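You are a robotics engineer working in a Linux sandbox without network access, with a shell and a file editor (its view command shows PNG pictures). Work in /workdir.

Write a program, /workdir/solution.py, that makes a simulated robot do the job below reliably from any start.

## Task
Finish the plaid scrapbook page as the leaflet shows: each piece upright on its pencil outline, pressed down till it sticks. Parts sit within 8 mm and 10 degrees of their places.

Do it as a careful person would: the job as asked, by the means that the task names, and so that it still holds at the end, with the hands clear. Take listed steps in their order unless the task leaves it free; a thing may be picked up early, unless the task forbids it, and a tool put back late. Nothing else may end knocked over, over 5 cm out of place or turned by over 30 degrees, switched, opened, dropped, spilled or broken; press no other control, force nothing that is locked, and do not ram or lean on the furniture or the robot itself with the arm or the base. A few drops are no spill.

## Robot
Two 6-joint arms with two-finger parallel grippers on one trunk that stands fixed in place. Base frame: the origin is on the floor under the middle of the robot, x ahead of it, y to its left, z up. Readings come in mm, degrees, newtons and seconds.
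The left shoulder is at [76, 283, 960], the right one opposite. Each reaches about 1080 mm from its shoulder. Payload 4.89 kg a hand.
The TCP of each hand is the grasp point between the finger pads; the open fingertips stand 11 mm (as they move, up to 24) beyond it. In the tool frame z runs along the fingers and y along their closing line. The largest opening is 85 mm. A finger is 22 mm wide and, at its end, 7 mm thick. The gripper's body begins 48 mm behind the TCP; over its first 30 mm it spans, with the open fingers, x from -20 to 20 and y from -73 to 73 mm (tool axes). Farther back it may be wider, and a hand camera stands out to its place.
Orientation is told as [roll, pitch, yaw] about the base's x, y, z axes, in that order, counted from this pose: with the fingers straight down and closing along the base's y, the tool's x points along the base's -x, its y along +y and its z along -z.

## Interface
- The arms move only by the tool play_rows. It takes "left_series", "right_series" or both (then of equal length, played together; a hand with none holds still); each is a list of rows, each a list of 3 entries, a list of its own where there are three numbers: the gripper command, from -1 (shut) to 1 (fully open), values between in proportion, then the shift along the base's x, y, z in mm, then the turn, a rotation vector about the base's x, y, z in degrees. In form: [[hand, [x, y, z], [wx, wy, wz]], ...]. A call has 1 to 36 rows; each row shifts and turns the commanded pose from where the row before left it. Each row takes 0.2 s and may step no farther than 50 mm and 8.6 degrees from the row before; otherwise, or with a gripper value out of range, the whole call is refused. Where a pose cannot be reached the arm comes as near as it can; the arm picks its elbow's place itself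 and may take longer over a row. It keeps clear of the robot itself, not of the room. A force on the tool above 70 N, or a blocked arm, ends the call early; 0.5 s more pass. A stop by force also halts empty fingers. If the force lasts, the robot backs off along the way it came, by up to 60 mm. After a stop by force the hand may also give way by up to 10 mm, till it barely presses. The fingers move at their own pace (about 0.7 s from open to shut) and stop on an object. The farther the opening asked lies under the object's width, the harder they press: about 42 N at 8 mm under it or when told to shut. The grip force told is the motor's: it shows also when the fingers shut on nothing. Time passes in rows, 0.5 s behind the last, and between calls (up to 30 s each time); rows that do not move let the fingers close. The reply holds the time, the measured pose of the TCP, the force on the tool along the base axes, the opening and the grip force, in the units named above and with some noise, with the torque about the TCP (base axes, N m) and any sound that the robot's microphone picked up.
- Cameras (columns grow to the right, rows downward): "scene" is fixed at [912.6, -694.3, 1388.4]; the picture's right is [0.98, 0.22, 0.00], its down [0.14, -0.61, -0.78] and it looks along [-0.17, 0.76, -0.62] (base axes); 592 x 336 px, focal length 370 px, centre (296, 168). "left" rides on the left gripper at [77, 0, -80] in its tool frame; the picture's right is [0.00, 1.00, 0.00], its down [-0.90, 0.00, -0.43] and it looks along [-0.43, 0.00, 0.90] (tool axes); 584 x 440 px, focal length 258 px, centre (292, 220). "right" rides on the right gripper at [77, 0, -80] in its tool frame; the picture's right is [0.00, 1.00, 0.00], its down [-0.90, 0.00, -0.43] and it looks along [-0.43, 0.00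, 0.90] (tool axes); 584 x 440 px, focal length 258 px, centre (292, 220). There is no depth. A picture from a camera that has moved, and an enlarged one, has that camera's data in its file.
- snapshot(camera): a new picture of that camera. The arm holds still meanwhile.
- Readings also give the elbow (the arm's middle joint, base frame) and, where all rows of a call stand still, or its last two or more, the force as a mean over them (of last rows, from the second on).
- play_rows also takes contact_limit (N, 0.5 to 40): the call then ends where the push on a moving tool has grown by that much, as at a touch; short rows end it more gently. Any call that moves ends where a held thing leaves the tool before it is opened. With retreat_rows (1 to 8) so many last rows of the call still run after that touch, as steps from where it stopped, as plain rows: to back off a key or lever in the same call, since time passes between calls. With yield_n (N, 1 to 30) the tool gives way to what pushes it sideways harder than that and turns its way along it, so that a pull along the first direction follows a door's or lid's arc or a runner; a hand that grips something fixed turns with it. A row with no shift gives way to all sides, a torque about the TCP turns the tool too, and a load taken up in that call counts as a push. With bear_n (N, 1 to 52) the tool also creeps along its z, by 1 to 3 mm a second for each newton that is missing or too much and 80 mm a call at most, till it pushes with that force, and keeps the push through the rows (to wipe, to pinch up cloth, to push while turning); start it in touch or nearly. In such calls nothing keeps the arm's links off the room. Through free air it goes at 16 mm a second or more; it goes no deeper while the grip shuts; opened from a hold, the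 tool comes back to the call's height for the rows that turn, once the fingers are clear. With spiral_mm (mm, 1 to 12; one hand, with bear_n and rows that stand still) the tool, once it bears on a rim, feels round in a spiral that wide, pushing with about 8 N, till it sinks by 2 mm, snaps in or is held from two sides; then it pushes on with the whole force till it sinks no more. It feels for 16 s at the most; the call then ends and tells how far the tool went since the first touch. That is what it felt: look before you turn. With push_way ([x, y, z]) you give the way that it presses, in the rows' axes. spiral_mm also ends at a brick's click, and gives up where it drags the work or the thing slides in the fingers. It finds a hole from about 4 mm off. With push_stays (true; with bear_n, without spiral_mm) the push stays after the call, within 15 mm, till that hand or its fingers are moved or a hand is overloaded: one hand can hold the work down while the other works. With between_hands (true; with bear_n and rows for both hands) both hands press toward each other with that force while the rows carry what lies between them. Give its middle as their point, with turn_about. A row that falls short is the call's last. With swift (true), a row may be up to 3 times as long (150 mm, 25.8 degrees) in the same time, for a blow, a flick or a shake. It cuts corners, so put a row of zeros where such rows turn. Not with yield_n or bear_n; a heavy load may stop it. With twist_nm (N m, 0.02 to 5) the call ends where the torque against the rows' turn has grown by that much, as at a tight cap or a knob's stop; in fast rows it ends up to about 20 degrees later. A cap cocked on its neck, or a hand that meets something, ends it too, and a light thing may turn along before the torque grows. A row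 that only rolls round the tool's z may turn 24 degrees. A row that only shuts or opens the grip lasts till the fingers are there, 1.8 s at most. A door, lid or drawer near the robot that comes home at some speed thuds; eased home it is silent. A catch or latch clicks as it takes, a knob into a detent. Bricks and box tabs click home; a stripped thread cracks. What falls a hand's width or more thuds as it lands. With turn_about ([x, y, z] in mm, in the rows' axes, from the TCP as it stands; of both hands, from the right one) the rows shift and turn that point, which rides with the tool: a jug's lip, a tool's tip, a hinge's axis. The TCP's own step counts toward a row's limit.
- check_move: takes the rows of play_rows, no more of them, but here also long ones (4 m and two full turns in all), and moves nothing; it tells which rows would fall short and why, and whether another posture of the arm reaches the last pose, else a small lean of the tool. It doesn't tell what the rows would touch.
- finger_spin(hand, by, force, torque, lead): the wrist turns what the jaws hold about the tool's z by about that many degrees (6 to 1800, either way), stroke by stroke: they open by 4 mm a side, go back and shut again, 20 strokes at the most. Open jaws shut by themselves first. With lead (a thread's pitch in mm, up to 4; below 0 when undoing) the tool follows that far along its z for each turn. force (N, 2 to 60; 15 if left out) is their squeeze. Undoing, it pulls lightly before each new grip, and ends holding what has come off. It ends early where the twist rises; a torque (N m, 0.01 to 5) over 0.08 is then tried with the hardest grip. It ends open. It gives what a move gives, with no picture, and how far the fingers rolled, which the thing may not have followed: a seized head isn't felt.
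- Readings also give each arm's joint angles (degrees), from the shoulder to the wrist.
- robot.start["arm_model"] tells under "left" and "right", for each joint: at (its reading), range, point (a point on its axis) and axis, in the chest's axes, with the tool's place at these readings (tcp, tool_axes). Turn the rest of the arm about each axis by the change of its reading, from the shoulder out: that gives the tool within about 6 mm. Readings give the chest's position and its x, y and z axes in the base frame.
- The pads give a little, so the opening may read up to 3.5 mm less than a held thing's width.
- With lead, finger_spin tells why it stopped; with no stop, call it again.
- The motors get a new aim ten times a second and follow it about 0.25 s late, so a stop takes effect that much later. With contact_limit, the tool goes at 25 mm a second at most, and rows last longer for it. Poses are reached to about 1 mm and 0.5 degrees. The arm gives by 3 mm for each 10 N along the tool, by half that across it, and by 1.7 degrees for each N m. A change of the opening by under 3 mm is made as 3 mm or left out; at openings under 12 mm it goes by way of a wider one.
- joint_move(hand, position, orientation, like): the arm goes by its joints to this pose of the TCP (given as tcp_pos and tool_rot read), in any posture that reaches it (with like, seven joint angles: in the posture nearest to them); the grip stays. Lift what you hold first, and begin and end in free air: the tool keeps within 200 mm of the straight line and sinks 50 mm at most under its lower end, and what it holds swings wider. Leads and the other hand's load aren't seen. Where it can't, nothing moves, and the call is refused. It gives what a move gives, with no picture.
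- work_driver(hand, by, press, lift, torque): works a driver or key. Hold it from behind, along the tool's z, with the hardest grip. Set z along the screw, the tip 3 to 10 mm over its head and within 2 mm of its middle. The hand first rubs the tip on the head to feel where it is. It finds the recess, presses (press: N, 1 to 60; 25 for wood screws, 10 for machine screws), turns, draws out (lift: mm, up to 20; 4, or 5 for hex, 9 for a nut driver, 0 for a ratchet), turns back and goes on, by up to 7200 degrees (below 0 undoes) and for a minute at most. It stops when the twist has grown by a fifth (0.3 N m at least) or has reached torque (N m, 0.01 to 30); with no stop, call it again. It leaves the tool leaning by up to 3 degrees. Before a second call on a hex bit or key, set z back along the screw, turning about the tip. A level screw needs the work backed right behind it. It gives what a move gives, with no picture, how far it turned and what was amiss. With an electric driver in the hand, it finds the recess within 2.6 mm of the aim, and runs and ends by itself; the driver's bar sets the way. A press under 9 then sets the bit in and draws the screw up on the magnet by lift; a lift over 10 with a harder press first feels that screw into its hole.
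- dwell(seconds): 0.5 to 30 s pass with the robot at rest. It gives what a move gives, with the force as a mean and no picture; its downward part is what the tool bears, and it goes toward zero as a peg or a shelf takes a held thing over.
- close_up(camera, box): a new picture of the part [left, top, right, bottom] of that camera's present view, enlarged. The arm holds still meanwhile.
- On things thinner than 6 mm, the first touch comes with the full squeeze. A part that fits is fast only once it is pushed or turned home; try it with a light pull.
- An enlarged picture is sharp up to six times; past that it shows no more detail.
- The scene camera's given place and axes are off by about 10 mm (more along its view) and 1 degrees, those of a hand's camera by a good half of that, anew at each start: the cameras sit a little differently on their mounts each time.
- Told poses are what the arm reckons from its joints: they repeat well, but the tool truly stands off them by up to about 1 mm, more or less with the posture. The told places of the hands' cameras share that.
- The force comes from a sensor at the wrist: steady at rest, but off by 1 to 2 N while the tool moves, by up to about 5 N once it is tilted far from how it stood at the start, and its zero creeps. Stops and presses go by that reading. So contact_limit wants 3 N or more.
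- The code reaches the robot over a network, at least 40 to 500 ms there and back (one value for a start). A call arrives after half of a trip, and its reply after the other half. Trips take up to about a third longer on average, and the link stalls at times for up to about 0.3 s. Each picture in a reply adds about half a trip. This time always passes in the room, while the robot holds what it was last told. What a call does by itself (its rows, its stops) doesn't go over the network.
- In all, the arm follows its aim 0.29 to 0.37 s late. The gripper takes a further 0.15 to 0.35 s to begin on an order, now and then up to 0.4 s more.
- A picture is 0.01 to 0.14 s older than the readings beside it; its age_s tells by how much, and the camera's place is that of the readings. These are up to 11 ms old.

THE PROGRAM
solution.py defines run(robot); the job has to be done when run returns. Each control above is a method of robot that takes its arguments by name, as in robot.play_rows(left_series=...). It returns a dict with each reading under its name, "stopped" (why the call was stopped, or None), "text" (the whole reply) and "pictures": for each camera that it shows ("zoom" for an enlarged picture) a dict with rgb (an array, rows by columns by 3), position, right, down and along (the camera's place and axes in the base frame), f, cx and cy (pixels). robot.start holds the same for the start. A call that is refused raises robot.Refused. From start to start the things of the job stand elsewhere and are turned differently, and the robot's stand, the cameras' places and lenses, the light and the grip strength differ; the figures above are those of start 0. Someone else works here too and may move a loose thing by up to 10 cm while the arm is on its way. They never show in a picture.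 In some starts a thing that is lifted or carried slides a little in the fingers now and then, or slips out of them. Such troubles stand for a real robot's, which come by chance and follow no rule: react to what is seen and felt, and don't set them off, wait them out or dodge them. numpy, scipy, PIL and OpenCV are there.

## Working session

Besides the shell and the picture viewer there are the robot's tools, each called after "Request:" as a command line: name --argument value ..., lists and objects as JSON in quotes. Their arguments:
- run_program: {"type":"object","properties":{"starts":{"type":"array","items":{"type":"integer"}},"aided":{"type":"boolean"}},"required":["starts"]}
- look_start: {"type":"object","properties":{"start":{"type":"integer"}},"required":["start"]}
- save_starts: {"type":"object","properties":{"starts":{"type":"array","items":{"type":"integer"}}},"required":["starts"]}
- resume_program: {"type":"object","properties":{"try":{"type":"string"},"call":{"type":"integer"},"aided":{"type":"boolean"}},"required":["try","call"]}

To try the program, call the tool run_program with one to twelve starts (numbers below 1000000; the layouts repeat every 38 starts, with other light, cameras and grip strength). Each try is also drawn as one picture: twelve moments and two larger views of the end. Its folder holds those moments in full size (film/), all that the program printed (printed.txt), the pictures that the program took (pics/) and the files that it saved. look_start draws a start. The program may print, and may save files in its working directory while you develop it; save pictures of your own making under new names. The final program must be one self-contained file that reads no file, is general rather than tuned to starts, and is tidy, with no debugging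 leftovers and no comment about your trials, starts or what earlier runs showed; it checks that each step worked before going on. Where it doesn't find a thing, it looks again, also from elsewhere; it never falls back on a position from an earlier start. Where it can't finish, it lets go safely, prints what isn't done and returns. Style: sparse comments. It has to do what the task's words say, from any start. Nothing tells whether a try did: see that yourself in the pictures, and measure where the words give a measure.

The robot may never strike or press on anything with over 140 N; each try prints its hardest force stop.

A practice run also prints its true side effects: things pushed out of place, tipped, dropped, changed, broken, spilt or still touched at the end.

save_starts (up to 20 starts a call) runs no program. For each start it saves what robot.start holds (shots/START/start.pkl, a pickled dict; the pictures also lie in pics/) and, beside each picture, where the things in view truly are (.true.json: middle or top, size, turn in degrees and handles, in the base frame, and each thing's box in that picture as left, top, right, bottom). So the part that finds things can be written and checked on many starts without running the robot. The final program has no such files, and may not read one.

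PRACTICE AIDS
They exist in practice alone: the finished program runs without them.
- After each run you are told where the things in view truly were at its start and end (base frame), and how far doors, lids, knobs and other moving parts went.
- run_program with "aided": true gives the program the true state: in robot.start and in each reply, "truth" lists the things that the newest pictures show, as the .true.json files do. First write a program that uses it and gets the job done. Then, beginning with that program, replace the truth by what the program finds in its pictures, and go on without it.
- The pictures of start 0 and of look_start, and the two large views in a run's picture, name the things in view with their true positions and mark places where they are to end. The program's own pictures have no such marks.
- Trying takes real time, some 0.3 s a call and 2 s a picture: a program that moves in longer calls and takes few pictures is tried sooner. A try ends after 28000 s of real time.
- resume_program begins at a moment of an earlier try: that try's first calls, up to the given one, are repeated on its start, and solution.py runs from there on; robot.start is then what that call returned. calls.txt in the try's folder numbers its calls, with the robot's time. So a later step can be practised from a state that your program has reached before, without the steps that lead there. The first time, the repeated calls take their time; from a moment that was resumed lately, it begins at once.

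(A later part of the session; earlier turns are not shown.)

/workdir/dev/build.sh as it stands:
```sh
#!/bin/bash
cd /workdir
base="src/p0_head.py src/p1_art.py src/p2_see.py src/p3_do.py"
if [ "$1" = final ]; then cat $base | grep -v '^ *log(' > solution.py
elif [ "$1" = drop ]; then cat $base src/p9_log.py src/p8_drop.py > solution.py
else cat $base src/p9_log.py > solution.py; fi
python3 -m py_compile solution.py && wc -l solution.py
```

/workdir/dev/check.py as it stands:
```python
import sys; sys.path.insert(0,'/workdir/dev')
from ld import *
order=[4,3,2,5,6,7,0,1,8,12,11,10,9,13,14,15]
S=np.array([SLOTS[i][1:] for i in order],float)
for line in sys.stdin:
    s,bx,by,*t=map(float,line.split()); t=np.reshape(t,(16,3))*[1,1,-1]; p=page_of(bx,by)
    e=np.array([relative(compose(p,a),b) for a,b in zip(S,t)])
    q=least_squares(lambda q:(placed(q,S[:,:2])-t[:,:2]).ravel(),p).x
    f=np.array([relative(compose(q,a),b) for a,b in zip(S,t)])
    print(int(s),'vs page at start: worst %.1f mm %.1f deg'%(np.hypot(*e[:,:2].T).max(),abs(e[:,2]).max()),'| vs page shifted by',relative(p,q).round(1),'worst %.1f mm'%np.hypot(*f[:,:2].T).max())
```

Request:
run_program --starts '[300,301,302,303,304,305,306,307,308,309,310,311]'

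```text
start 300: the program ran to its end; ended at 1138 s after 502 calls; force stops 0; side effects: none; picture: runs/051_start300/film.png
truly, at the start (base frame, mm): chipboard bauble middle [566.0, 219.0, 755.0], turned -45.0 degrees; striped ornament middle [492.0, 145.0, 755.0], turned -45.0 degrees; chipboard bell middle [417.0, 71.0, 755.0], turned -45.0 degrees; chipboard bow middle [611.0, 166.0, 755.0], turned -45.0 degrees; chipboard bow middle [541.0, 95.0, 755.0], turned -45.0 degrees; chipboard bow middle [470.0, 25.0, 755.0], turned -45.0 degrees; matted snapshot middle [474.0, 269.0, 755.0], turned -45.0 degrees; matted snapshot middle [371.0, 166.0, 755.0], turned -45.0 degrees; title banner middle [972.0, -180.0, 755.0], turned -45.0 degrees; letter j tile middle [933.0, -269.0, 755.0], turned -45.0 degrees; letter u tile middle [841.0, -177.0, 755.0], turned -45.0 degrees; letter l tile middle [979.0, -315.0, 755.0], turned -45.0 degrees; letter y tile middle [887.0, -223.0, 755.0], turned -45.0 degrees; date tag middle [788.0, -272.0, 755.0], turned -45.0 degrees; snowflake disc middle [856.0, -339.0, 755.0], turned -45.0 degrees; snowflake disc middle [904.0, -388.0, 755.0], turned -45.0 degrees
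truly, at the end (base frame, mm): chipboard bauble middle [704.0, -56.0, 750.0], turned -45.0 degrees; striped ornament middle [696.0, -136.0, 751.0], turned -45.0 degrees; chipboard bell middle [771.0, -129.0, 750.0], turned -45.0 degrees; chipboard bow middle [741.0, -20.0, 751.0], turned -45.0 degrees; chipboard bow middle [732.0, -99.0, 750.0], turned -46.0 degrees; chipboard bow middle [804.0, -95.0, 750.0], turned -45.0 degrees; matted snapshot middle [666.0, 96.0, 751.0], turned -40.0 degrees; matted snapshot middle [710.0, 41.0, 750.0], turned -49.0 degrees; title banner middle [635.0, 14.0, 751.0], turned -45.0 degrees; letter j tile middle [565.0, 19.0, 750.0], turned -45.0 degrees; letter u tile middle [591.0, -7.0, 750.0], turned -45.0 degrees; letter l tile middle [617.0, -33.0, 750.0], turned -45.0 degrees; letter y tile middle [643.0, -59.0, 751.0], turned -45.0 degrees; date tag middle [547.0, -60.0, 750.0], turned -42.0 degrees; snowflake disc middle [611.0, -135.0, 750.0], turned -45.0 degrees; snowflake disc middle [685.0, -211.0, 750.0], turned -45.0 degrees
bauble: it slipped out of the fingers
tag: it wasn't found where a hand can take it
tag: it wasn't found where a hand can take it
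tag: it wasn't found where a hand can take it
tag: it wasn't found where a hand can take it
disc: it slipped out of the fingers
All pieces are pressed down on their outlines.

start 301: the program ran to its end; ended at 658 s after 304 calls; force stops 0; side effects: none; picture: runs/051_start301/film.png
truly, at the start (base frame, mm): chipboard bauble middle [566.0, 219.0, 755.0], turned -45.0 degrees; striped ornament middle [492.0, 145.0, 755.0], turned -45.0 degrees; chipboard bell middle [417.0, 71.0, 755.0], turned -45.0 degrees; chipboard bow middle [611.0, 166.0, 755.0], turned -45.0 degrees; chipboard bow middle [541.0, 95.0, 755.0], turned -45.0 degrees; chipboard bow middle [470.0, 25.0, 755.0], turned -45.0 degrees; matted snapshot middle [474.0, 269.0, 755.0], turned -45.0 degrees; matted snapshot middle [371.0, 166.0, 755.0], turned -45.0 degrees; title banner middle [972.0, -180.0, 755.0], turned -45.0 degrees; letter j tile middle [933.0, -269.0, 755.0], turned -45.0 degrees; letter u tile middle [841.0, -177.0, 755.0], turned -45.0 degrees; letter l tile middle [979.0, -315.0, 755.0], turned -45.0 degrees; letter y tile middle [887.0, -223.0, 755.0], turned -45.0 degrees; date tag middle [788.0, -272.0, 755.0], turned -45.0 degrees; snowflake disc middle [856.0, -339.0, 755.0], turned -45.0 degrees; snowflake disc middle [904.0, -388.0, 755.0], turned -45.0 degrees
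truly, at the end (base frame, mm): chipboard bauble middle [704.0, -56.0, 750.0], turned -45.0 degrees; striped ornament middle [696.0, -135.0, 751.0], turned -45.0 degrees; chipboard bell middle [771.0, -128.0, 750.0], turned -45.0 degrees; chipboard bow middle [739.0, -19.0, 750.0], turned -45.0 degrees; chipboard bow middle [733.0, -98.0, 750.0], turned -46.0 degrees; chipboard bow middle [805.0, -94.0, 751.0], turned -45.0 degrees; matted snapshot middle [666.0, 96.0, 750.0], turned -40.0 degrees; matted snapshot middle [710.0, 41.0, 750.0], turned -49.0 degrees; title banner middle [635.0, 14.0, 750.0], turned -45.0 degrees; letter j tile middle [565.0, 20.0, 750.0], turned -45.0 degrees; letter u tile middle [590.0, -5.0, 750.0], turned -45.0 degrees; letter l tile middle [617.0, -32.0, 750.0], turned -45.0 degrees; letter y tile middle [644.0, -58.0, 750.0], turned -45.0 degrees; date tag middle [547.0, -59.0, 750.0], turned -42.0 degrees; snowflake disc middle [611.0, -135.0, 750.0], turned -45.0 degrees; snowflake disc middle [685.0, -210.0, 750.0], turned -45.0 degrees
All pieces are pressed down on their outlines.

start 302: the program ran to its end; ended at 609 s after 310 calls; force stops 0; side effects: none; picture: runs/051_start302/film.png
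truly, at the start (base frame, mm): chipboard bauble middle [601.0, 325.0, 755.0], turned -45.0 degrees; striped ornament middle [527.0, 251.0, 755.0], turned -45.0 degrees; chipboard bell middle [453.0, 177.0, 755.0], turned -45.0 degrees; chipboard bow middle [647.0, 272.0, 755.0], turned -45.0 degrees; chipboard bow middle [576.0, 201.0, 755.0], turned -45.0 degrees; chipboard bow middle [505.0, 131.0, 755.0], turned -45.0 degrees; matted snapshot middle [509.0, 375.0, 755.0], turned -45.0 degrees; matted snapshot middle [407.0, 272.0, 755.0], turned -45.0 degrees; title banner middle [1008.0, -74.0, 755.0], turned -45.0 degrees; letter j tile middle [969.0, -163.0, 755.0], turned -45.0 degrees; letter u tile middle [877.0, -71.0, 755.0], turned -45.0 degrees; letter l tile middle [1015.0, -209.0, 755.0], turned -45.0 degrees; letter y tile middle [923.0, -117.0, 755.0], turned -45.0 degrees; date tag middle [824.0, -166.0, 755.0], turned -45.0 degrees; snowflake disc middle [891.0, -233.0, 755.0], turned -45.0 degrees; snowflake disc middle [939.0, -281.0, 755.0], turned -45.0 degrees
truly, at the end (base frame, mm): chipboard bauble middle [741.0, 51.0, 750.0], turned -45.0 degrees; striped ornament middle [732.0, -29.0, 750.0], turned -45.0 degrees; chipboard bell middle [806.0, -22.0, 751.0], turned -45.0 degrees; chipboard bow middle [777.0, 87.0, 750.0], turned -45.0 degrees; chipboard bow middle [766.0, 7.0, 750.0], turned -46.0 degrees; chipboard bow middle [840.0, 11.0, 750.0], turned -44.0 degrees; matted snapshot middle [701.0, 203.0, 750.0], turned -40.0 degrees; matted snapshot middle [745.0, 147.0, 750.0], turned -48.0 degrees; title banner middle [671.0, 120.0, 750.0], turned -44.0 degrees; letter j tile middle [600.0, 126.0, 750.0], turned -45.0 degrees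; letter u tile middle [626.0, 99.0, 751.0], turned -45.0 degrees; letter l tile middle [651.0, 74.0, 750.0], turned -45.0 degrees; letter y tile middle [678.0, 49.0, 751.0], turned -45.0 degrees; date tag middle [582.0, 47.0, 750.0], turned -42.0 degrees; snowflake disc middle [646.0, -29.0, 750.0], turned -45.0 degrees; snowflake disc middle [721.0, -105.0, 750.0], turned -45.0 degrees
All pieces are pressed down on their outlines.

start 303: the program ran to its end; ended at 581 s after 308 calls; force stops 0; side effects: none; picture: runs/051_start303/film.png
truly, at the start (base frame, mm): chipboard bauble middle [566.0, 360.0, 755.0], turned -45.0 degrees; striped ornament middle [492.0, 286.0, 755.0], turned -45.0 degrees; chipboard bell middle [417.0, 212.0, 755.0], turned -45.0 degrees; chipboard bow middle [611.0, 307.0, 755.0], turned -45.0 degrees; chipboard bow middle [541.0, 237.0, 755.0], turned -45.0 degrees; chipboard bow middle [470.0, 166.0, 755.0], turned -45.0 degrees; matted snapshot middle [474.0, 410.0, 755.0], turned -45.0 degrees; matted snapshot middle [371.0, 308.0, 755.0], turned -45.0 degrees; title banner middle [972.0, -39.0, 755.0], turned -45.0 degrees; letter j tile middle [933.0, -127.0, 755.0], turned -45.0 degrees; letter u tile middle [841.0, -35.0, 755.0], turned -45.0 degrees; letter l tile middle [979.0, -173.0, 755.0], turned -45.0 degrees; letter y tile middle [887.0, -81.0, 755.0], turned -45.0 degrees; date tag middle [788.0, -131.0, 755.0], turned -45.0 degrees; snowflake disc middle [856.0, -198.0, 755.0], turned -45.0 degrees; snowflake disc middle [904.0, -246.0, 755.0], turned -45.0 degrees
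truly, at the end (base frame, mm): chipboard bauble middle [705.0, 85.0, 750.0], turned -45.0 degrees; striped ornament middle [696.0, 5.0, 750.0], turned -45.0 degrees; chipboard bell middle [772.0, 14.0, 750.0], turned -45.0 degrees; chipboard bow middle [741.0, 122.0, 751.0], turned -45.0 degrees; chipboard bow middle [732.0, 43.0, 750.0], turned -45.0 degrees; chipboard bow middle [804.0, 48.0, 750.0], turned -44.0 degrees; matted snapshot middle [665.0, 237.0, 750.0], turned -40.0 degrees; matted snapshot middle [708.0, 182.0, 750.0], turned -48.0 degrees; title banner middle [634.0, 155.0, 750.0], turned -44.0 degrees; letter j tile middle [563.0, 160.0, 750.0], turned -44.0 degrees; letter u tile middle [590.0, 133.0, 750.0], turned -44.0 degrees; letter l tile middle [616.0, 108.0, 750.0], turned -45.0 degrees; letter y tile middle [641.0, 81.0, 750.0], turned -45.0 degrees; date tag middle [546.0, 80.0, 750.0], turned -42.0 degrees; snowflake disc middle [611.0, 5.0, 750.0], turned -45.0 degrees; snowflake disc middle [686.0, -70.0, 750.0], turned -45.0 degrees
All pieces are pressed down on their outlines.

start 304: the program ran to its end; ended at 606 s after 308 calls; force stops 0; side effects: none; picture: runs/051_start304/film.png
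truly, at the start (base frame, mm): chipboard bauble middle [601.0, 325.0, 755.0], turned -45.0 degrees; striped ornament middle [527.0, 251.0, 755.0], turned -45.0 degrees; chipboard bell middle [453.0, 177.0, 755.0], turned -45.0 degrees; chipboard bow middle [647.0, 272.0, 755.0], turned -45.0 degrees; chipboard bow middle [576.0, 201.0, 755.0], turned -45.0 degrees; chipboard bow middle [505.0, 131.0, 755.0], turned -45.0 degrees; matted snapshot middle [509.0, 375.0, 755.0], turned -45.0 degrees; matted snapshot middle [407.0, 272.0, 755.0], turned -45.0 degrees; title banner middle [1008.0, -74.0, 755.0], turned -45.0 degrees; letter j tile middle [969.0, -163.0, 755.0], turned -45.0 degrees; letter u tile middle [877.0, -71.0, 755.0], turned -45.0 degrees; letter l tile middle [1015.0, -209.0, 755.0], turned -45.0 degrees; letter y tile middle [923.0, -117.0, 755.0], turned -45.0 degrees; date tag middle [824.0, -166.0, 755.0], turned -45.0 degrees; snowflake disc middle [891.0, -233.0, 755.0], turned -45.0 degrees; snowflake disc middle [939.0, -281.0, 755.0], turned -45.0 degrees
truly, at the end (base frame, mm): chipboard bauble middle [740.0, 50.0, 751.0], turned -45.0 degrees; striped ornament middle [731.0, -29.0, 750.0], turned -45.0 degrees; chipboard bell middle [807.0, -21.0, 750.0], turned -45.0 degrees; chipboard bow middle [777.0, 87.0, 750.0], turned -45.0 degrees; chipboard bow middle [769.0, 8.0, 750.0], turned -45.0 degrees; chipboard bow middle [840.0, 13.0, 750.0], turned -45.0 degrees; matted snapshot middle [702.0, 202.0, 750.0], turned -40.0 degrees; matted snapshot middle [745.0, 147.0, 750.0], turned -49.0 degrees; title banner middle [670.0, 121.0, 750.0], turned -45.0 degrees; letter j tile middle [600.0, 126.0, 750.0], turned -45.0 degrees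; letter u tile middle [625.0, 100.0, 750.0], turned -45.0 degrees; letter l tile middle [651.0, 74.0, 750.0], turned -46.0 degrees; letter y tile middle [678.0, 48.0, 750.0], turned -45.0 degrees; date tag middle [583.0, 48.0, 750.0], turned -42.0 degrees; snowflake disc middle [647.0, -29.0, 750.0], turned -44.0 degrees; snowflake disc middle [721.0, -104.0, 751.0], turned -45.0 degrees
All pieces are pressed down on their outlines.

start 305: the program ran to its end; ended at 647 s after 304 calls; force stops 0; side effects: none; picture: runs/051_start305/film.png
truly, at the start (base frame, mm): chipboard bauble middle [566.0, 290.0, 755.0], turned -45.0 degrees; striped ornament middle [492.0, 216.0, 755.0], turned -45.0 degrees; chipboard bow middle [611.0, 237.0, 755.0], turned -45.0 degrees; chipboard bow middle [541.0, 166.0, 755.0], turned -45.0 degrees; chipboard bow middle [470.0, 95.0, 755.0], turned -45.0 degrees; matted snapshot middle [474.0, 339.0, 755.0], turned -45.0 degrees; matted snapshot middle [371.0, 237.0, 755.0], turned -45.0 degrees; title banner middle [972.0, -110.0, 755.0], turned -45.0 degrees; letter j tile middle [933.0, -198.0, 755.0], turned -45.0 degrees; letter u tile middle [841.0, -106.0, 755.0], turned -45.0 degrees; letter l tile middle [979.0, -244.0, 755.0], turned -45.0 degrees; letter y tile middle [887.0, -152.0, 755.0], turned -45.0 degrees; date tag middle [788.0, -202.0, 755.0], turned -45.0 degrees; snowflake disc middle [856.0, -269.0, 755.0], turned -45.0 degrees; snowflake disc middle [904.0, -317.0, 755.0], turned -45.0 degrees; leaflet middle [905.0, 322.0, 873.0], turned -55.0 degrees
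truly, at the end (base frame, mm): chipboard bauble middle [704.0, 15.0, 750.0], turned -45.0 degrees; striped ornament middle [696.0, -64.0, 750.0], turned -45.0 degrees; chipboard bell middle [772.0, -56.0, 750.0], turned -44.0 degrees; chipboard bow middle [740.0, 52.0, 750.0], turned -45.0 degrees; chipboard bow middle [732.0, -28.0, 750.0], turned -45.0 degrees; chipboard bow middle [804.0, -23.0, 750.0], turned -44.0 degrees; matted snapshot middle [664.0, 167.0, 750.0], turned -40.0 degrees; matted snapshot middle [709.0, 112.0, 750.0], turned -49.0 degrees; title banner middle [633.0, 84.0, 750.0], turned -45.0 degrees; letter j tile middle [563.0, 90.0, 750.0], turned -44.0 degrees; letter u tile middle [590.0, 63.0, 750.0], turned -45.0 degrees; letter l tile middle [616.0, 39.0, 750.0], turned -45.0 degrees; letter y tile middle [642.0, 12.0, 751.0], turned -45.0 degrees; date tag middle [546.0, 11.0, 750.0], turned -42.0 degrees; snowflake disc middle [611.0, -65.0, 751.0], turned -45.0 degrees; snowflake disc middle [685.0, -139.0, 750.0], turned -45.0 degrees
All pieces are pressed down on their outlines.

start 306: the program ran to its end; ended at 674 s after 348 calls; force stops 0; side effects: none; picture: runs/051_start306/film.png
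truly, at the start (base frame, mm): chipboard bauble middle [566.0, 360.0, 755.0], turned -45.0 degrees; striped ornament middle [492.0, 286.0, 755.0], turned -45.0 degrees; chipboard bell middle [417.0, 212.0, 755.0], turned -45.0 degrees; chipboard bow middle [611.0, 307.0, 755.0], turned -45.0 degrees; chipboard bow middle [541.0, 237.0, 755.0], turned -45.0 degrees; chipboard bow middle [470.0, 166.0, 755.0], turned -45.0 degrees; matted snapshot middle [474.0, 410.0, 755.0], turned -45.0 degrees; matted snapshot middle [371.0, 308.0, 755.0], turned -45.0 degrees; title banner middle [972.0, -39.0, 755.0], turned -45.0 degrees; letter j tile middle [933.0, -127.0, 755.0], turned -45.0 degrees; letter u tile middle [841.0, -35.0, 755.0], turned -45.0 degrees; letter l tile middle [979.0, -173.0, 755.0], turned -45.0 degrees; letter y tile middle [887.0, -81.0, 755.0], turned -45.0 degrees; date tag middle [788.0, -131.0, 755.0], turned -45.0 degrees; snowflake disc middle [856.0, -198.0, 755.0], turned -45.0 degrees; snowflake disc middle [904.0, -246.0, 755.0], turned -45.0 degrees
truly, at the end (base frame, mm): chipboard bauble middle [705.0, 86.0, 750.0], turned -45.0 degrees; striped ornament middle [698.0, 6.0, 750.0], turned -45.0 degrees; chipboard bell middle [772.0, 14.0, 750.0], turned -45.0 degrees; chipboard bow middle [741.0, 122.0, 750.0], turned -45.0 degrees; chipboard bow middle [733.0, 43.0, 750.0], turned -45.0 degrees; chipboard bow middle [805.0, 47.0, 750.0], turned -46.0 degrees; matted snapshot middle [667.0, 238.0, 751.0], turned -40.0 degrees; matted snapshot middle [711.0, 182.0, 750.0], turned -49.0 degrees; title banner middle [636.0, 155.0, 751.0], turned -45.0 degrees; letter j tile middle [565.0, 161.0, 750.0], turned -45.0 degrees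; letter u tile middle [591.0, 135.0, 750.0], turned -44.0 degrees; letter l tile middle [617.0, 108.0, 750.0], turned -45.0 degrees; letter y tile middle [643.0, 83.0, 750.0], turned -45.0 degrees; date tag middle [547.0, 82.0, 750.0], turned -42.0 degrees; snowflake disc middle [612.0, 6.0, 750.0], turned -45.0 degrees; snowflake disc middle [687.0, -69.0, 750.0], turned -46.0 degrees
wreath snapshot: the fingers missed it
wreath snapshot: the fingers missed it
All pieces are pressed down on their outlines.

start 307: the program ran to its end; ended at 586 s after 319 calls; force stops 0; side effects: none; picture: runs/051_start307/film.png
truly, at the start (base frame, mm): chipboard bauble middle [566.0, 290.0, 755.0], turned -45.0 degrees; striped ornament middle [492.0, 216.0, 755.0], turned -45.0 degrees; chipboard bell middle [417.0, 141.0, 755.0], turned -45.0 degrees; chipboard bow middle [611.0, 237.0, 755.0], turned -45.0 degrees; chipboard bow middle [541.0, 166.0, 755.0], turned -45.0 degrees; chipboard bow middle [470.0, 95.0, 755.0], turned -45.0 degrees; matted snapshot middle [474.0, 339.0, 755.0], turned -45.0 degrees; matted snapshot middle [371.0, 237.0, 755.0], turned -45.0 degrees; title banner middle [972.0, -110.0, 755.0], turned -45.0 degrees; letter j tile middle [933.0, -198.0, 755.0], turned -45.0 degrees; letter u tile middle [841.0, -106.0, 755.0], turned -45.0 degrees; letter l tile middle [979.0, -244.0, 755.0], turned -45.0 degrees; letter y tile middle [887.0, -152.0, 755.0], turned -45.0 degrees; date tag middle [788.0, -202.0, 755.0], turned -45.0 degrees; snowflake disc middle [856.0, -269.0, 755.0], turned -45.0 degrees; snowflake disc middle [904.0, -317.0, 755.0], turned -45.0 degrees
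truly, at the end (base frame, mm): chipboard bauble middle [705.0, 15.0, 750.0], turned -45.0 degrees; striped ornament middle [698.0, -65.0, 751.0], turned -47.0 degrees; chipboard bell middle [772.0, -57.0, 750.0], turned -46.0 degrees; chipboard bow middle [741.0, 52.0, 751.0], turned -45.0 degrees; chipboard bow middle [733.0, -27.0, 750.0], turned -44.0 degrees; chipboard bow middle [805.0, -23.0, 750.0], turned -45.0 degrees; matted snapshot middle [666.0, 167.0, 750.0], turned -40.0 degrees; matted snapshot middle [710.0, 112.0, 750.0], turned -49.0 degrees; title banner middle [636.0, 85.0, 751.0], turned -45.0 degrees; letter j tile middle [565.0, 90.0, 750.0], turned -45.0 degrees; letter u tile middle [591.0, 64.0, 751.0], turned -45.0 degrees; letter l tile middle [616.0, 39.0, 750.0], turned -45.0 degrees; letter y tile middle [642.0, 11.0, 750.0], turned -45.0 degrees; date tag middle [548.0, 12.0, 750.0], turned -42.0 degrees; snowflake disc middle [612.0, -65.0, 750.0], turned -45.0 degrees; snowflake disc middle [687.0, -139.0, 750.0], turned -44.0 degrees
striped ornament: it slipped out of the fingers
All pieces are pressed down on their outlines.

start 308: the program ran to its end; ended at 593 s after 304 calls; force stops 0; side effects: none; picture: runs/051_start308/film.png
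truly, at the start (base frame, mm): chipboard bauble middle [566.0, 290.0, 755.0], turned -45.0 degrees; striped ornament middle [492.0, 216.0, 755.0], turned -45.0 degrees; chipboard bell middle [417.0, 141.0, 755.0], turned -45.0 degrees; chipboard bow middle [611.0, 237.0, 755.0], turned -45.0 degrees; chipboard bow middle [541.0, 166.0, 755.0], turned -45.0 degrees; chipboard bow middle [470.0, 95.0, 755.0], turned -45.0 degrees; matted snapshot middle [474.0, 339.0, 755.0], turned -45.0 degrees; matted snapshot middle [371.0, 237.0, 755.0], turned -45.0 degrees; title banner middle [972.0, -110.0, 755.0], turned -45.0 degrees; letter j tile middle [933.0, -198.0, 755.0], turned -45.0 degrees; letter u tile middle [841.0, -106.0, 755.0], turned -45.0 degrees; letter l tile middle [979.0, -244.0, 755.0], turned -45.0 degrees; letter y tile middle [887.0, -152.0, 755.0], turned -45.0 degrees; date tag middle [788.0, -202.0, 755.0], turned -45.0 degrees; snowflake disc middle [856.0, -269.0, 755.0], turned -45.0 degrees; snowflake disc middle [904.0, -317.0, 755.0], turned -45.0 degrees
truly, at the end (base frame, mm): chipboard bauble middle [704.0, 17.0, 750.0], turned -46.0 degrees; striped ornament middle [695.0, -63.0, 750.0], turned -46.0 degrees; chipboard bell middle [771.0, -55.0, 750.0], turned -45.0 degrees; chipboard bow middle [741.0, 53.0, 751.0], turned -45.0 degrees; chipboard bow middle [732.0, -26.0, 750.0], turned -46.0 degrees; chipboard bow middle [804.0, -22.0, 750.0], turned -45.0 degrees; matted snapshot middle [666.0, 169.0, 750.0], turned -40.0 degrees; matted snapshot middle [709.0, 113.0, 750.0], turned -49.0 degrees; title banner middle [635.0, 86.0, 750.0], turned -45.0 degrees; letter j tile middle [563.0, 92.0, 750.0], turned -44.0 degrees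; letter u tile middle [590.0, 66.0, 750.0], turned -46.0 degrees; letter l tile middle [616.0, 41.0, 750.0], turned -45.0 degrees; letter y tile middle [642.0, 14.0, 750.0], turned -45.0 degrees; date tag middle [546.0, 14.0, 750.0], turned -42.0 degrees; snowflake disc middle [609.0, -63.0, 751.0], turned -45.0 degrees; snowflake disc middle [685.0, -138.0, 750.0], turned -45.0 degrees
All pieces are pressed down on their outlines.

start 309: the program ran to its end; ended at 639 s after 304 calls; force stops 0; side effects: none; picture: runs/051_start309/film.png
truly, at the start (base frame, mm): chipboard bauble middle [601.0, 254.0, 755.0], turned -45.0 degrees; striped ornament middle [527.0, 180.0, 755.0], turned -45.0 degrees; chipboard bell middle [453.0, 106.0, 755.0], turned -45.0 degrees; chipboard bow middle [647.0, 201.0, 755.0], turned -45.0 degrees; chipboard bow middle [576.0, 131.0, 755.0], turned -45.0 degrees; chipboard bow middle [505.0, 60.0, 755.0], turned -45.0 degrees; matted snapshot middle [509.0, 304.0, 755.0], turned -45.0 degrees; matted snapshot middle [407.0, 202.0, 755.0], turned -45.0 degrees; title banner middle [1008.0, -145.0, 755.0], turned -45.0 degrees; letter j tile middle [969.0, -233.0, 755.0], turned -45.0 degrees; letter u tile middle [877.0, -141.0, 755.0], turned -45.0 degrees; letter l tile middle [1015.0, -279.0, 755.0], turned -45.0 degrees; letter y tile middle [923.0, -187.0, 755.0], turned -45.0 degrees; date tag middle [824.0, -237.0, 755.0], turned -45.0 degrees; snowflake disc middle [891.0, -304.0, 755.0], turned -45.0 degrees; snowflake disc middle [939.0, -352.0, 755.0], turned -45.0 degrees
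truly, at the end (base frame, mm): chipboard bauble middle [739.0, -20.0, 751.0], turned -46.0 degrees; striped ornament middle [730.0, -101.0, 750.0], turned -45.0 degrees; chipboard bell middle [806.0, -93.0, 750.0], turned -45.0 degrees; chipboard bow middle [775.0, 15.0, 750.0], turned -46.0 degrees; chipboard bow middle [767.0, -63.0, 750.0], turned -45.0 degrees; chipboard bow middle [839.0, -60.0, 751.0], turned -45.0 degrees; matted snapshot middle [702.0, 131.0, 750.0], turned -40.0 degrees; matted snapshot middle [745.0, 75.0, 750.0], turned -50.0 degrees; title banner middle [670.0, 49.0, 750.0], turned -46.0 degrees; letter j tile middle [599.0, 55.0, 751.0], turned -45.0 degrees; letter u tile middle [624.0, 29.0, 750.0], turned -45.0 degrees; letter l tile middle [651.0, 3.0, 751.0], turned -46.0 degrees; letter y tile middle [678.0, -23.0, 750.0], turned -45.0 degrees; date tag middle [582.0, -23.0, 750.0], turned -42.0 degrees; snowflake disc middle [646.0, -99.0, 751.0], turned -45.0 degrees; snowflake disc middle [719.0, -176.0, 750.0], turned -46.0 degrees
All pieces are pressed down on their outlines.

start 310: the program ran to its end; ended at 654 s after 304 calls; force stops 0; side effects: none; picture: runs/051_start310/film.png
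truly, at the start (base frame, mm): chipboard bauble middle [601.0, 254.0, 755.0], turned -45.0 degrees; striped ornament middle [527.0, 180.0, 755.0], turned -45.0 degrees; chipboard bell middle [453.0, 106.0, 755.0], turned -45.0 degrees; chipboard bow middle [647.0, 201.0, 755.0], turned -45.0 degrees; chipboard bow middle [576.0, 131.0, 755.0], turned -45.0 degrees; chipboard bow middle [505.0, 60.0, 755.0], turned -45.0 degrees; matted snapshot middle [509.0, 304.0, 755.0], turned -45.0 degrees; matted snapshot middle [407.0, 202.0, 755.0], turned -45.0 degrees; title banner middle [1008.0, -145.0, 755.0], turned -45.0 degrees; letter j tile middle [969.0, -233.0, 755.0], turned -45.0 degrees; letter u tile middle [877.0, -141.0, 755.0], turned -45.0 degrees; letter l tile middle [1015.0, -279.0, 755.0], turned -45.0 degrees; letter y tile middle [923.0, -187.0, 755.0], turned -45.0 degrees; date tag middle [824.0, -237.0, 755.0], turned -45.0 degrees; snowflake disc middle [891.0, -304.0, 755.0], turned -45.0 degrees; snowflake disc middle [939.0, -352.0, 755.0], turned -45.0 degrees
truly, at the end (base frame, mm): chipboard bauble middle [740.0, -19.0, 750.0], turned -45.0 degrees; striped ornament middle [731.0, -99.0, 750.0], turned -45.0 degrees; chipboard bell middle [806.0, -91.0, 750.0], turned -45.0 degrees; chipboard bow middle [776.0, 17.0, 750.0], turned -44.0 degrees; chipboard bow middle [768.0, -62.0, 750.0], turned -45.0 degrees; chipboard bow middle [840.0, -57.0, 750.0], turned -44.0 degrees; matted snapshot middle [700.0, 133.0, 750.0], turned -40.0 degrees; matted snapshot middle [744.0, 77.0, 750.0], turned -48.0 degrees; title banner middle [669.0, 50.0, 750.0], turned -45.0 degrees; letter j tile middle [598.0, 55.0, 750.0], turned -44.0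 degrees; letter u tile middle [626.0, 29.0, 750.0], turned -44.0 degrees; letter l tile middle [651.0, 3.0, 750.0], turned -45.0 degrees; letter y tile middle [678.0, -23.0, 750.0], turned -44.0 degrees; date tag middle [582.0, -24.0, 750.0], turned -42.0 degrees; snowflake disc middle [646.0, -99.0, 750.0], turned -45.0 degrees; snowflake disc middle [722.0, -173.0, 750.0], turned -45.0 degrees
All pieces are pressed down on their outlines.

start 311: the program ran to its end; ended at 648 s after 308 calls; force stops 0; side effects: none; picture: runs/051_start311/film.png
truly, at the start (base frame, mm): chipboard bauble middle [601.0, 113.0, 755.0], turned -45.0 degrees; striped ornament middle [527.0, 39.0, 755.0], turned -45.0 degrees; chipboard bell middle [453.0, -35.0, 755.0], turned -45.0 degrees; chipboard bow middle [647.0, 60.0, 755.0], turned -45.0 degrees; chipboard bow middle [576.0, -11.0, 755.0], turned -45.0 degrees; chipboard bow middle [505.0, -81.0, 755.0], turned -45.0 degrees; matted snapshot middle [509.0, 163.0, 755.0], turned -45.0 degrees; matted snapshot middle [407.0, 60.0, 755.0], turned -45.0 degrees; title banner middle [1008.0, -286.0, 755.0], turned -45.0 degrees; letter j tile middle [969.0, -375.0, 755.0], turned -45.0 degrees; letter u tile middle [877.0, -283.0, 755.0], turned -45.0 degrees; letter l tile middle [1015.0, -421.0, 755.0], turned -45.0 degrees; letter y tile middle [923.0, -329.0, 755.0], turned -45.0 degrees; date tag middle [824.0, -378.0, 755.0], turned -45.0 degrees; snowflake disc middle [891.0, -445.0, 755.0], turned -45.0 degrees; snowflake disc middle [939.0, -494.0, 755.0], turned -45.0 degrees
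truly, at the end (base frame, mm): chipboard bauble middle [740.0, -161.0, 750.0], turned -45.0 degrees; striped ornament middle [731.0, -241.0, 750.0], turned -45.0 degrees; chipboard bell middle [807.0, -233.0, 751.0], turned -45.0 degrees; chipboard bow middle [775.0, -125.0, 751.0], turned -46.0 degrees; chipboard bow middle [768.0, -204.0, 750.0], turned -46.0 degrees; chipboard bow middle [840.0, -200.0, 750.0], turned -45.0 degrees; matted snapshot middle [701.0, -9.0, 750.0], turned -40.0 degrees; matted snapshot middle [744.0, -65.0, 750.0], turned -49.0 degrees; title banner middle [669.0, -92.0, 750.0], turned -45.0 degrees; letter j tile middle [599.0, -87.0, 750.0], turned -46.0 degrees; letter u tile middle [625.0, -112.0, 750.0], turned -44.0 degrees; letter l tile middle [651.0, -138.0, 750.0], turned -45.0 degrees; letter y tile middle [678.0, -164.0, 751.0], turned -45.0 degrees; date tag middle [582.0, -164.0, 750.0], turned -42.0 degrees; snowflake disc middle [646.0, -241.0, 750.0], turned -44.0 degrees; snowflake disc middle [720.0, -316.0, 751.0], turned -45.0 degrees
All pieces are pressed down on their outlines.
```

```bash
cd /workdir && python3 dev/check.py <<'E'
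300 972 -180 704 -56 45 696 -136 45 771 -129 45 741 -20 45 732 -99 46 804 -95 45 666 96 40 710 41 49 635 14 45 565 19 45 591 -7 45 617 -33 45 643 -59 45 547 -60 42 611 -135 45 685 -211 45
301 972 -180 704 -56 45 696 -135 45 771 -128 45 739 -19 45 733 -98 46 805 -94 45 666 96 40 710 41 49 635 14 45 565 20 45 590 -5 45 617 -32 45 644 -58 45 547 -59 42 611 -135 45 685 -210 45
302 1008 -74 741 51 45 732 -29 45 806 -22 45 777 87 45 766 7 46 840 11 44 701 203 40 745 147 48 671 120 44 600 126 45 626 99 45 651 74 45 678 49 45 582 47 42 646 -29 45 721 -105 45
303 972 -39 705 85 45 696 5 45 772 14 45 741 122 45 732 43 45 804 48 44 665 237 40 708 182 48 634 155 44 563 160 44 590 133 44 616 108 45 641 81 45 546 80 42 611 5 45 686 -70 45
304 1008 -74 740 50 45 731 -29 45 807 -21 45 777 87 45 769 8 45 840 13 45 702 202 40 745 147 49 670 121 45 600 126 45 625 100 45 651 74 46 678 48 45 583 48 42 647 -29 44 721 -104 45
305 972 -110 704 15 45 696 -64 45 772 -56 44 740 52 45 732 -28 45 804 -23 44 664 167 40 709 112 49 633 84 45 563 90 44 590 63 45 616 39 45 642 12 45 546 11 42 611 -65 45 685 -139 45
306 972 -39 705 86 45 698 6 45 772 14 45 741 122 45 733 43 45 805 47 46 667 238 40 711 182 49 636 155 45 565 161 45 591 135 44 617 108 45 643 83 45 547 82 42 612 6 45 687 -69 46
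307 972 -110 705 15 45 698 -65 47 772 -57 46 741 52 45 733 -27 44 805 -23 45 666 167 40 710 112 49 636 85 45 565 90 45 591 64 45 616 39 45 642 11 45 548 12 42 612 -65 45 687 -139 44
308 972 -110 704 17 46 695 -63 46 771 -55 45 741 53 45 732 -26 46 804 -22 45 666 169 40 709 113 49 635 86 45 563 92 44 590 66 46 616 41 45 642 14 45 546 14 42 609 -63 45 685 -138 45
309 1008 -145 739 -20 46 730 -101 45 806 -93 45 775 15 46 767 -63 45 839 -60 45 702 131 40 745 75 50 670 49 46 599 55 45 624 29 45 651 3 46 678 -23 45 582 -23 42 646 -99 45 719 -176 46
310 1008 -145 740 -19 45 731 -99 45 806 -91 45 776 17 44 768 -62 45 840 -57 44 700 133 40 744 77 48 669 50 45 598 55 44 626 29 44 651 3 45 678 -23 44 582 -24 42 646 -99 45 722 -173 45
311 1008 -286 740 -161 45 731 -241 45 807 -233 45 775 -125 46 768 -204 46 840 -200 45 701 -9 40 744 -65 49 669 -92 45 599 -87 46 625 -112 44 651 -138 45 678 -164 45 582 -164 42 646 -241 44 720 -316 45
E
ls runs/051_start300/pics/*.png | xargs -n1 basename | sed 's/.png//; s/_right/r/; s/_left/l/' | paste -sd' '; echo;  ls runs/051_start306/pics/*.png | xargs -n1 basename | sed 's/.png//; s/_right/r/; s/_left/l/' | head -45 | paste -sd' '
```

```text
300 vs page at start: worst 2.7 mm 1.0 deg | vs page shifted by [ 1.6  0.8 -0. ] worst 1.2 mm
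301 vs page at start: worst 3.2 mm 1.0 deg | vs page shifted by [1.1 1.3 0. ] worst 2.1 mm
302 vs page at start: worst 2.2 mm 1.0 deg | vs page shifted by [ 0.7  0.7 -0. ] worst 1.4 mm
303 vs page at start: worst 2.8 mm 1.0 deg | vs page shifted by [1.  0.6 0.5] worst 1.6 mm
304 vs page at start: worst 3.2 mm 1.0 deg | vs page shifted by [0.5 1.1 0.1] worst 1.8 mm
305 vs page at start: worst 2.8 mm 1.0 deg | vs page shifted by [0.1 1.2 0.4] worst 1.5 mm
306 vs page at start: worst 3.9 mm 1.0 deg | vs page shifted by [1.5 1.9 0.2] worst 1.2 mm
307 vs page at start: worst 3.9 mm 2.0 deg | vs page shifted by [1.  2.1 0.3] worst 1.8 mm
308 vs page at start: worst 3.9 mm 1.0 deg | vs page shifted by [-1.   2.5 -0. ] worst 1.3 mm
309 vs page at start: worst 1.7 mm 1.0 deg | vs page shifted by [ 0.3  0.2 -0.2] worst 1.8 mm
310 vs page at start: worst 3.0 mm 1.0 deg | vs page shifted by [-0.5  1.3  0.5] worst 1.2 mm
311 vs page at start: worst 2.3 mm 1.0 deg | vs page shifted by [0.1 0.6 0.2] worst 1.4 mm
000l 000r 000_scene 003r 006r 008r 011r 014r 016r 019r 021r 029l 032l 034l 037l 039l 042l 044l 051l 055r 058r 062l 066r 068r 071r 073r 077l 080l 084r 086r 090l 092l 098l 104l 111l 117l 123l 130l 135l 141l 148l 154l 159l 166l 174l 176l 179r 183l 185l 187l 190r 193r 195r 197r 200l 203l 206r 208r 212l 214l 221l 226l 232l 235l 240l 245l 252l 257l 261l 270r 276r 281r 287r 293r 298r 304r 310r 315r 321r 327r 332r 338r 343r 349r 355r 360r 366r 373r 375r 378l 382r 384r 386r 388r 391l 393l 396r 399r 402l 404l 406l 409r 411r 415l 418r 420r 422r 424r 427l 429l 432r 435r 437r 440l 443r 445r 447r 449r 452l 455l 458r 460r 463l 465l 467l 470r 473r 475r 477r 479r 485r 490r 496r 498r 504r 509r 515r 522r 524r 527l 531r 533r 535r 537r 543r 548r 554r

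000l 000r 000_scene 003r 006r 008r 011r 014r 016r 018r 021r 029l 032l 034l 037l 039l 041l 044l 050l 055r 059l 066l 072l 079l 087l 090l 094r 097l 100l 102l 104l 113l 115l 119r 122l 124l 127l 129l 135l 141l 147l 150l 155l 161l 168l
```

```bash
cd /workdir && python3 - <<'E'
import cv2,numpy as np,glob
def sheet(d,ns,name,cols=3):
    ims=[]
    for n in ns:
        im=cv2.imread(glob.glob(f'runs/{d}/pics/{n:03d}_*.png')[0]); cv2.putText(im,f'{d[-3:]}:{n}',(5,25),0,.8,(0,255,255),2); ims.append(im)
    cv2.imwrite(f'pics/{name}.png',np.vstack([np.hstack(ims[i:i+cols]) for i in range(0,len(ims),cols)]))
sheet('051_start300',(55,62,66,68,71,473),'a')
sheet('051_start306',(66,87,100,102,113,135),'b')
E
dev/build.sh
```

```text
1153 solution.py
```

View /workdir/pics/a.png

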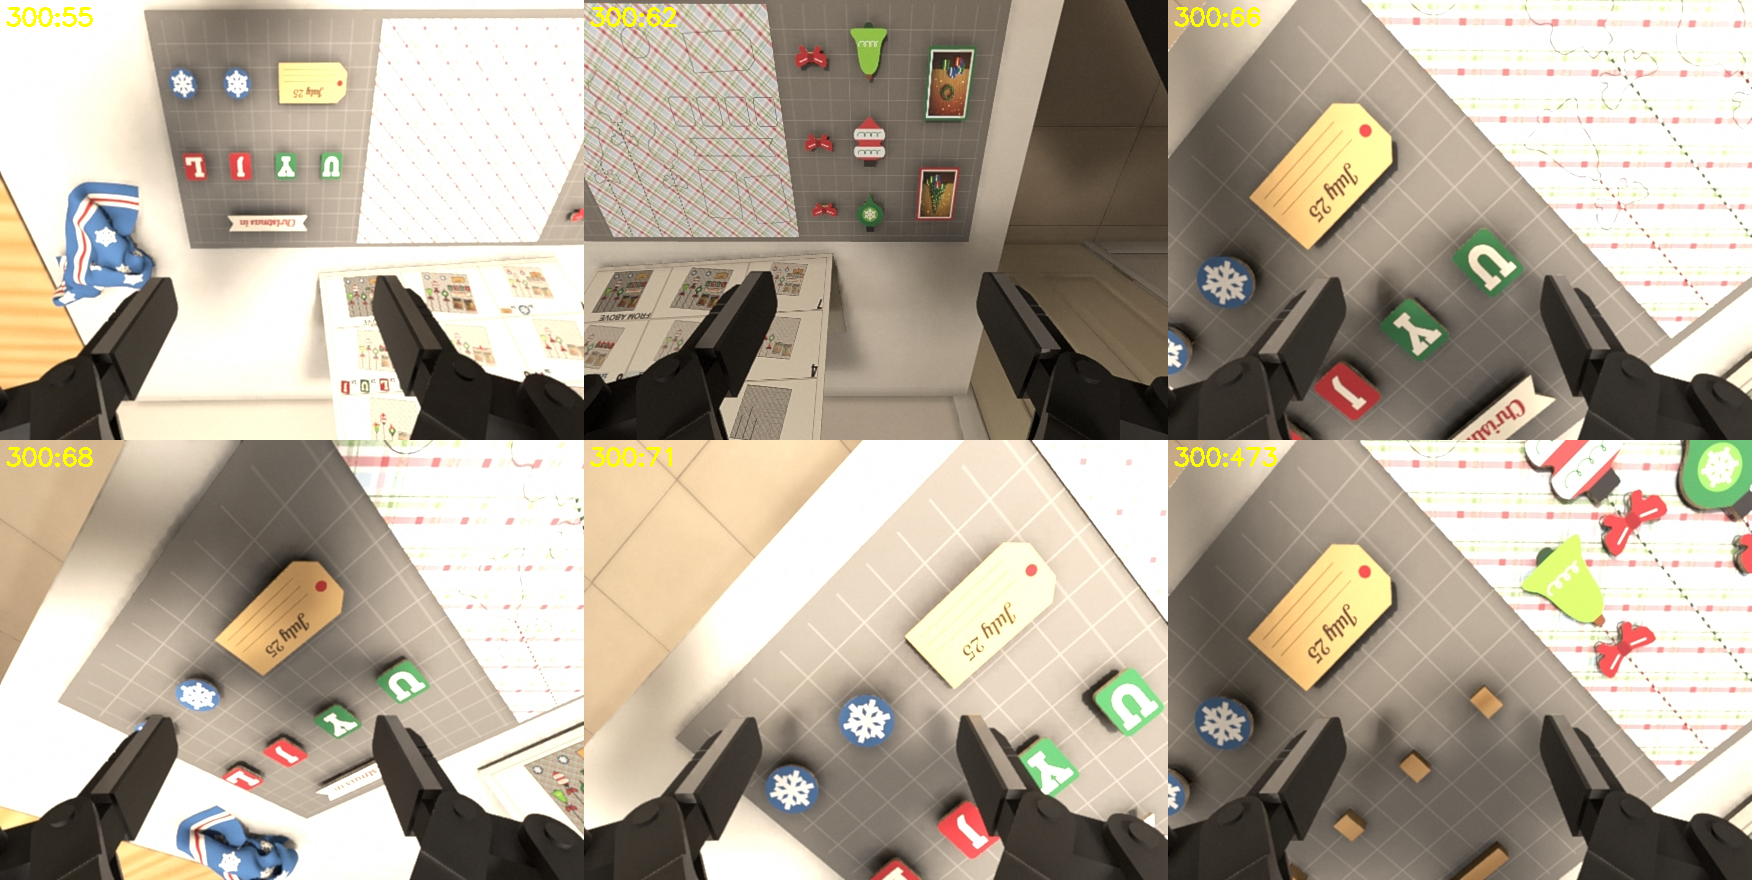

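View /workdir/pics/b.png

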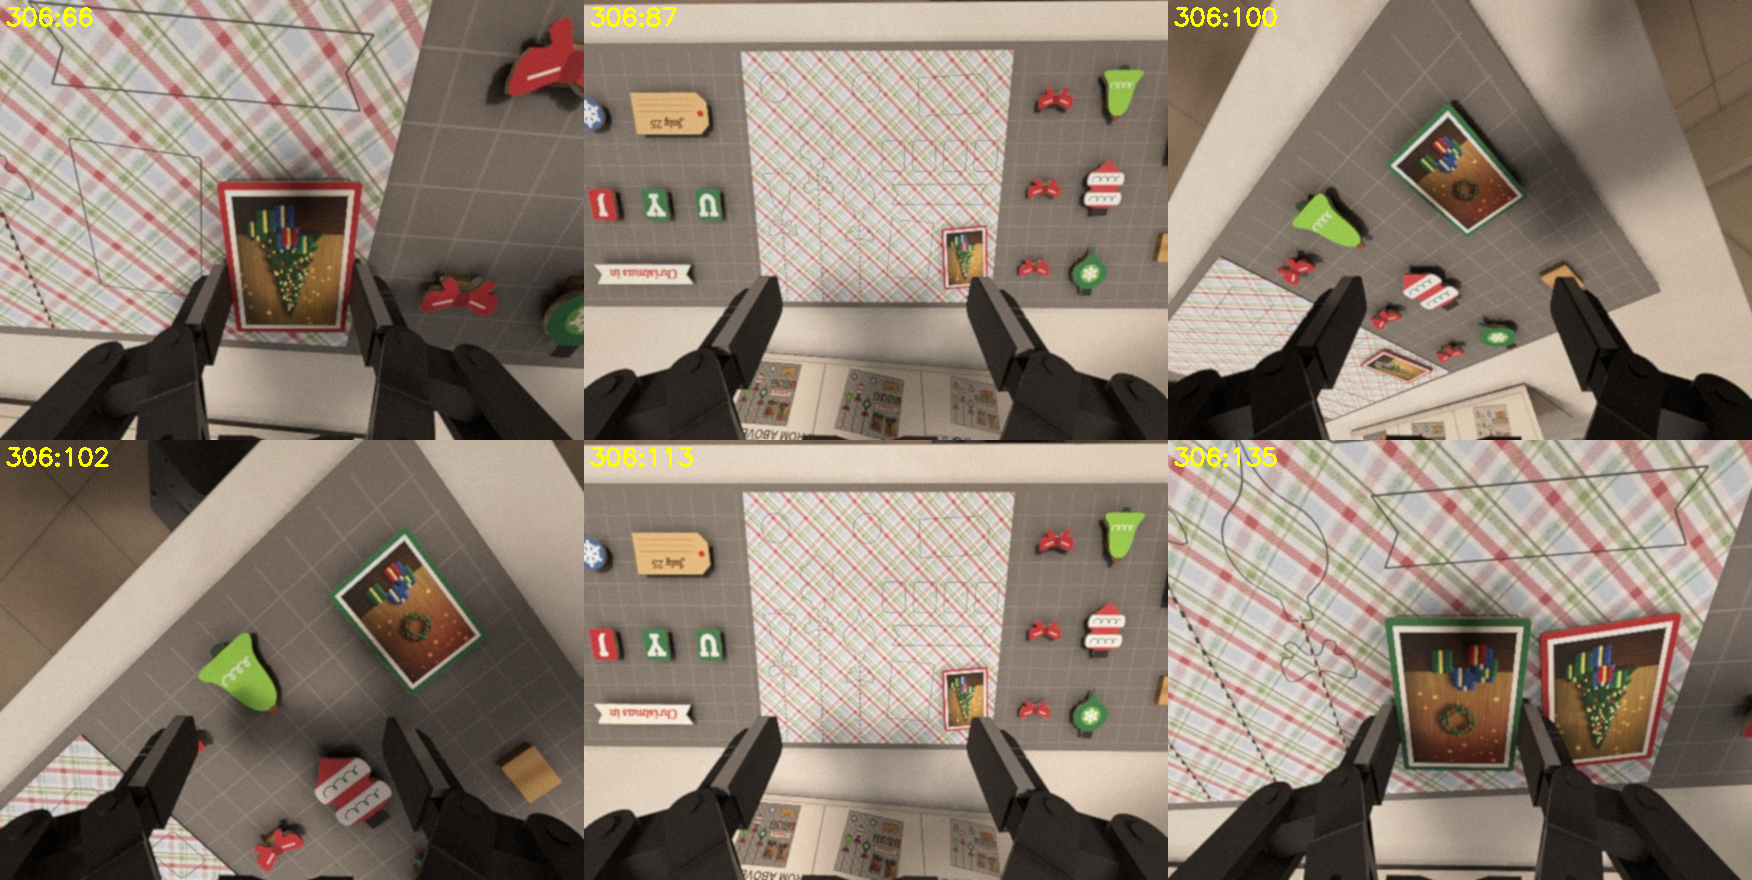

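Request:
run_program --starts '[300,306]' --aided true

```text
start 300: the program ran to its end; ended at 1172 s after 511 calls; force stops 0; side effects: none; picture: runs/052_start300/film.png
truly, at the start (base frame, mm): chipboard bauble middle [566.0, 219.0, 755.0], turned -45.0 degrees; striped ornament middle [492.0, 145.0, 755.0], turned -45.0 degrees; chipboard bell middle [417.0, 71.0, 755.0], turned -45.0 degrees; chipboard bow middle [611.0, 166.0, 755.0], turned -45.0 degrees; chipboard bow middle [541.0, 95.0, 755.0], turned -45.0 degrees; chipboard bow middle [470.0, 25.0, 755.0], turned -45.0 degrees; matted snapshot middle [474.0, 269.0, 755.0], turned -45.0 degrees; matted snapshot middle [371.0, 166.0, 755.0], turned -45.0 degrees; title banner middle [972.0, -180.0, 755.0], turned -45.0 degrees; letter j tile middle [933.0, -269.0, 755.0], turned -45.0 degrees; letter u tile middle [841.0, -177.0, 755.0], turned -45.0 degrees; letter l tile middle [979.0, -315.0, 755.0], turned -45.0 degrees; letter y tile middle [887.0, -223.0, 755.0], turned -45.0 degrees; date tag middle [788.0, -272.0, 755.0], turned -45.0 degrees; snowflake disc middle [856.0, -339.0, 755.0], turned -45.0 degrees; snowflake disc middle [904.0, -388.0, 755.0], turned -45.0 degrees
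truly, at the end (base frame, mm): chipboard bauble middle [706.0, -55.0, 750.0], turned -45.0 degrees; striped ornament middle [697.0, -135.0, 750.0], turned -45.0 degrees; chipboard bell middle [773.0, -127.0, 750.0], turned -45.0 degrees; chipboard bow middle [741.0, -19.0, 751.0], turned -45.0 degrees; chipboard bow middle [734.0, -98.0, 751.0], turned -46.0 degrees; chipboard bow middle [805.0, -96.0, 750.0], turned -46.0 degrees; matted snapshot middle [668.0, 97.0, 750.0], turned -40.0 degrees; matted snapshot middle [711.0, 41.0, 750.0], turned -49.0 degrees; title banner middle [635.0, 15.0, 750.0], turned -45.0 degrees; letter j tile middle [566.0, 20.0, 750.0], turned -45.0 degrees; letter u tile middle [591.0, -6.0, 751.0], turned -45.0 degrees; letter l tile middle [617.0, -32.0, 750.0], turned -45.0 degrees; letter y tile middle [643.0, -58.0, 750.0], turned -44.0 degrees; date tag middle [548.0, -59.0, 750.0], turned -42.0 degrees; snowflake disc middle [611.0, -135.0, 750.0], turned -45.0 degrees; snowflake disc middle [687.0, -209.0, 750.0], turned -46.0 degrees
bow: it slipped out of the fingers
tag: it wasn't found where a hand can take it
tag: it wasn't found where a hand can take it
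tag: it wasn't found where a hand can take it
tag: it wasn't found where a hand can take it
tag: it slipped out of the fingers
All pieces are pressed down on their outlines.

start 306: the program ran to its end; ended at 594 s after 304 calls; force stops 0; side effects: none; picture: runs/052_start306/film.png
truly, at the start (base frame, mm): chipboard bauble middle [566.0, 360.0, 755.0], turned -45.0 degrees; striped ornament middle [492.0, 286.0, 755.0], turned -45.0 degrees; chipboard bell middle [417.0, 212.0, 755.0], turned -45.0 degrees; chipboard bow middle [611.0, 307.0, 755.0], turned -45.0 degrees; chipboard bow middle [541.0, 237.0, 755.0], turned -45.0 degrees; chipboard bow middle [470.0, 166.0, 755.0], turned -45.0 degrees; matted snapshot middle [474.0, 410.0, 755.0], turned -45.0 degrees; matted snapshot middle [371.0, 308.0, 755.0], turned -45.0 degrees; title banner middle [972.0, -39.0, 755.0], turned -45.0 degrees; letter j tile middle [933.0, -127.0, 755.0], turned -45.0 degrees; letter u tile middle [841.0, -35.0, 755.0], turned -45.0 degrees; letter l tile middle [979.0, -173.0, 755.0], turned -45.0 degrees; letter y tile middle [887.0, -81.0, 755.0], turned -45.0 degrees; date tag middle [788.0, -131.0, 755.0], turned -45.0 degrees; snowflake disc middle [856.0, -198.0, 755.0], turned -45.0 degrees; snowflake disc middle [904.0, -246.0, 755.0], turned -45.0 degrees
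truly, at the end (base frame, mm): chipboard bauble middle [706.0, 87.0, 750.0], turned -45.0 degrees; striped ornament middle [697.0, 6.0, 750.0], turned -45.0 degrees; chipboard bell middle [772.0, 14.0, 750.0], turned -45.0 degrees; chipboard bow middle [742.0, 123.0, 751.0], turned -45.0 degrees; chipboard bow middle [734.0, 43.0, 750.0], turned -45.0 degrees; chipboard bow middle [806.0, 47.0, 751.0], turned -45.0 degrees; matted snapshot middle [666.0, 238.0, 750.0], turned -40.0 degrees; matted snapshot middle [710.0, 183.0, 750.0], turned -49.0 degrees; title banner middle [635.0, 156.0, 751.0], turned -45.0 degrees; letter j tile middle [565.0, 161.0, 750.0], turned -45.0 degrees; letter u tile middle [592.0, 134.0, 750.0], turned -44.0 degrees; letter l tile middle [617.0, 108.0, 750.0], turned -45.0 degrees; letter y tile middle [644.0, 83.0, 750.0], turned -44.0 degrees; date tag middle [547.0, 82.0, 750.0], turned -42.0 degrees; snowflake disc middle [611.0, 6.0, 750.0], turned -46.0 degrees; snowflake disc middle [686.0, -69.0, 750.0], turned -45.0 degrees
All pieces are pressed down on their outlines.
```

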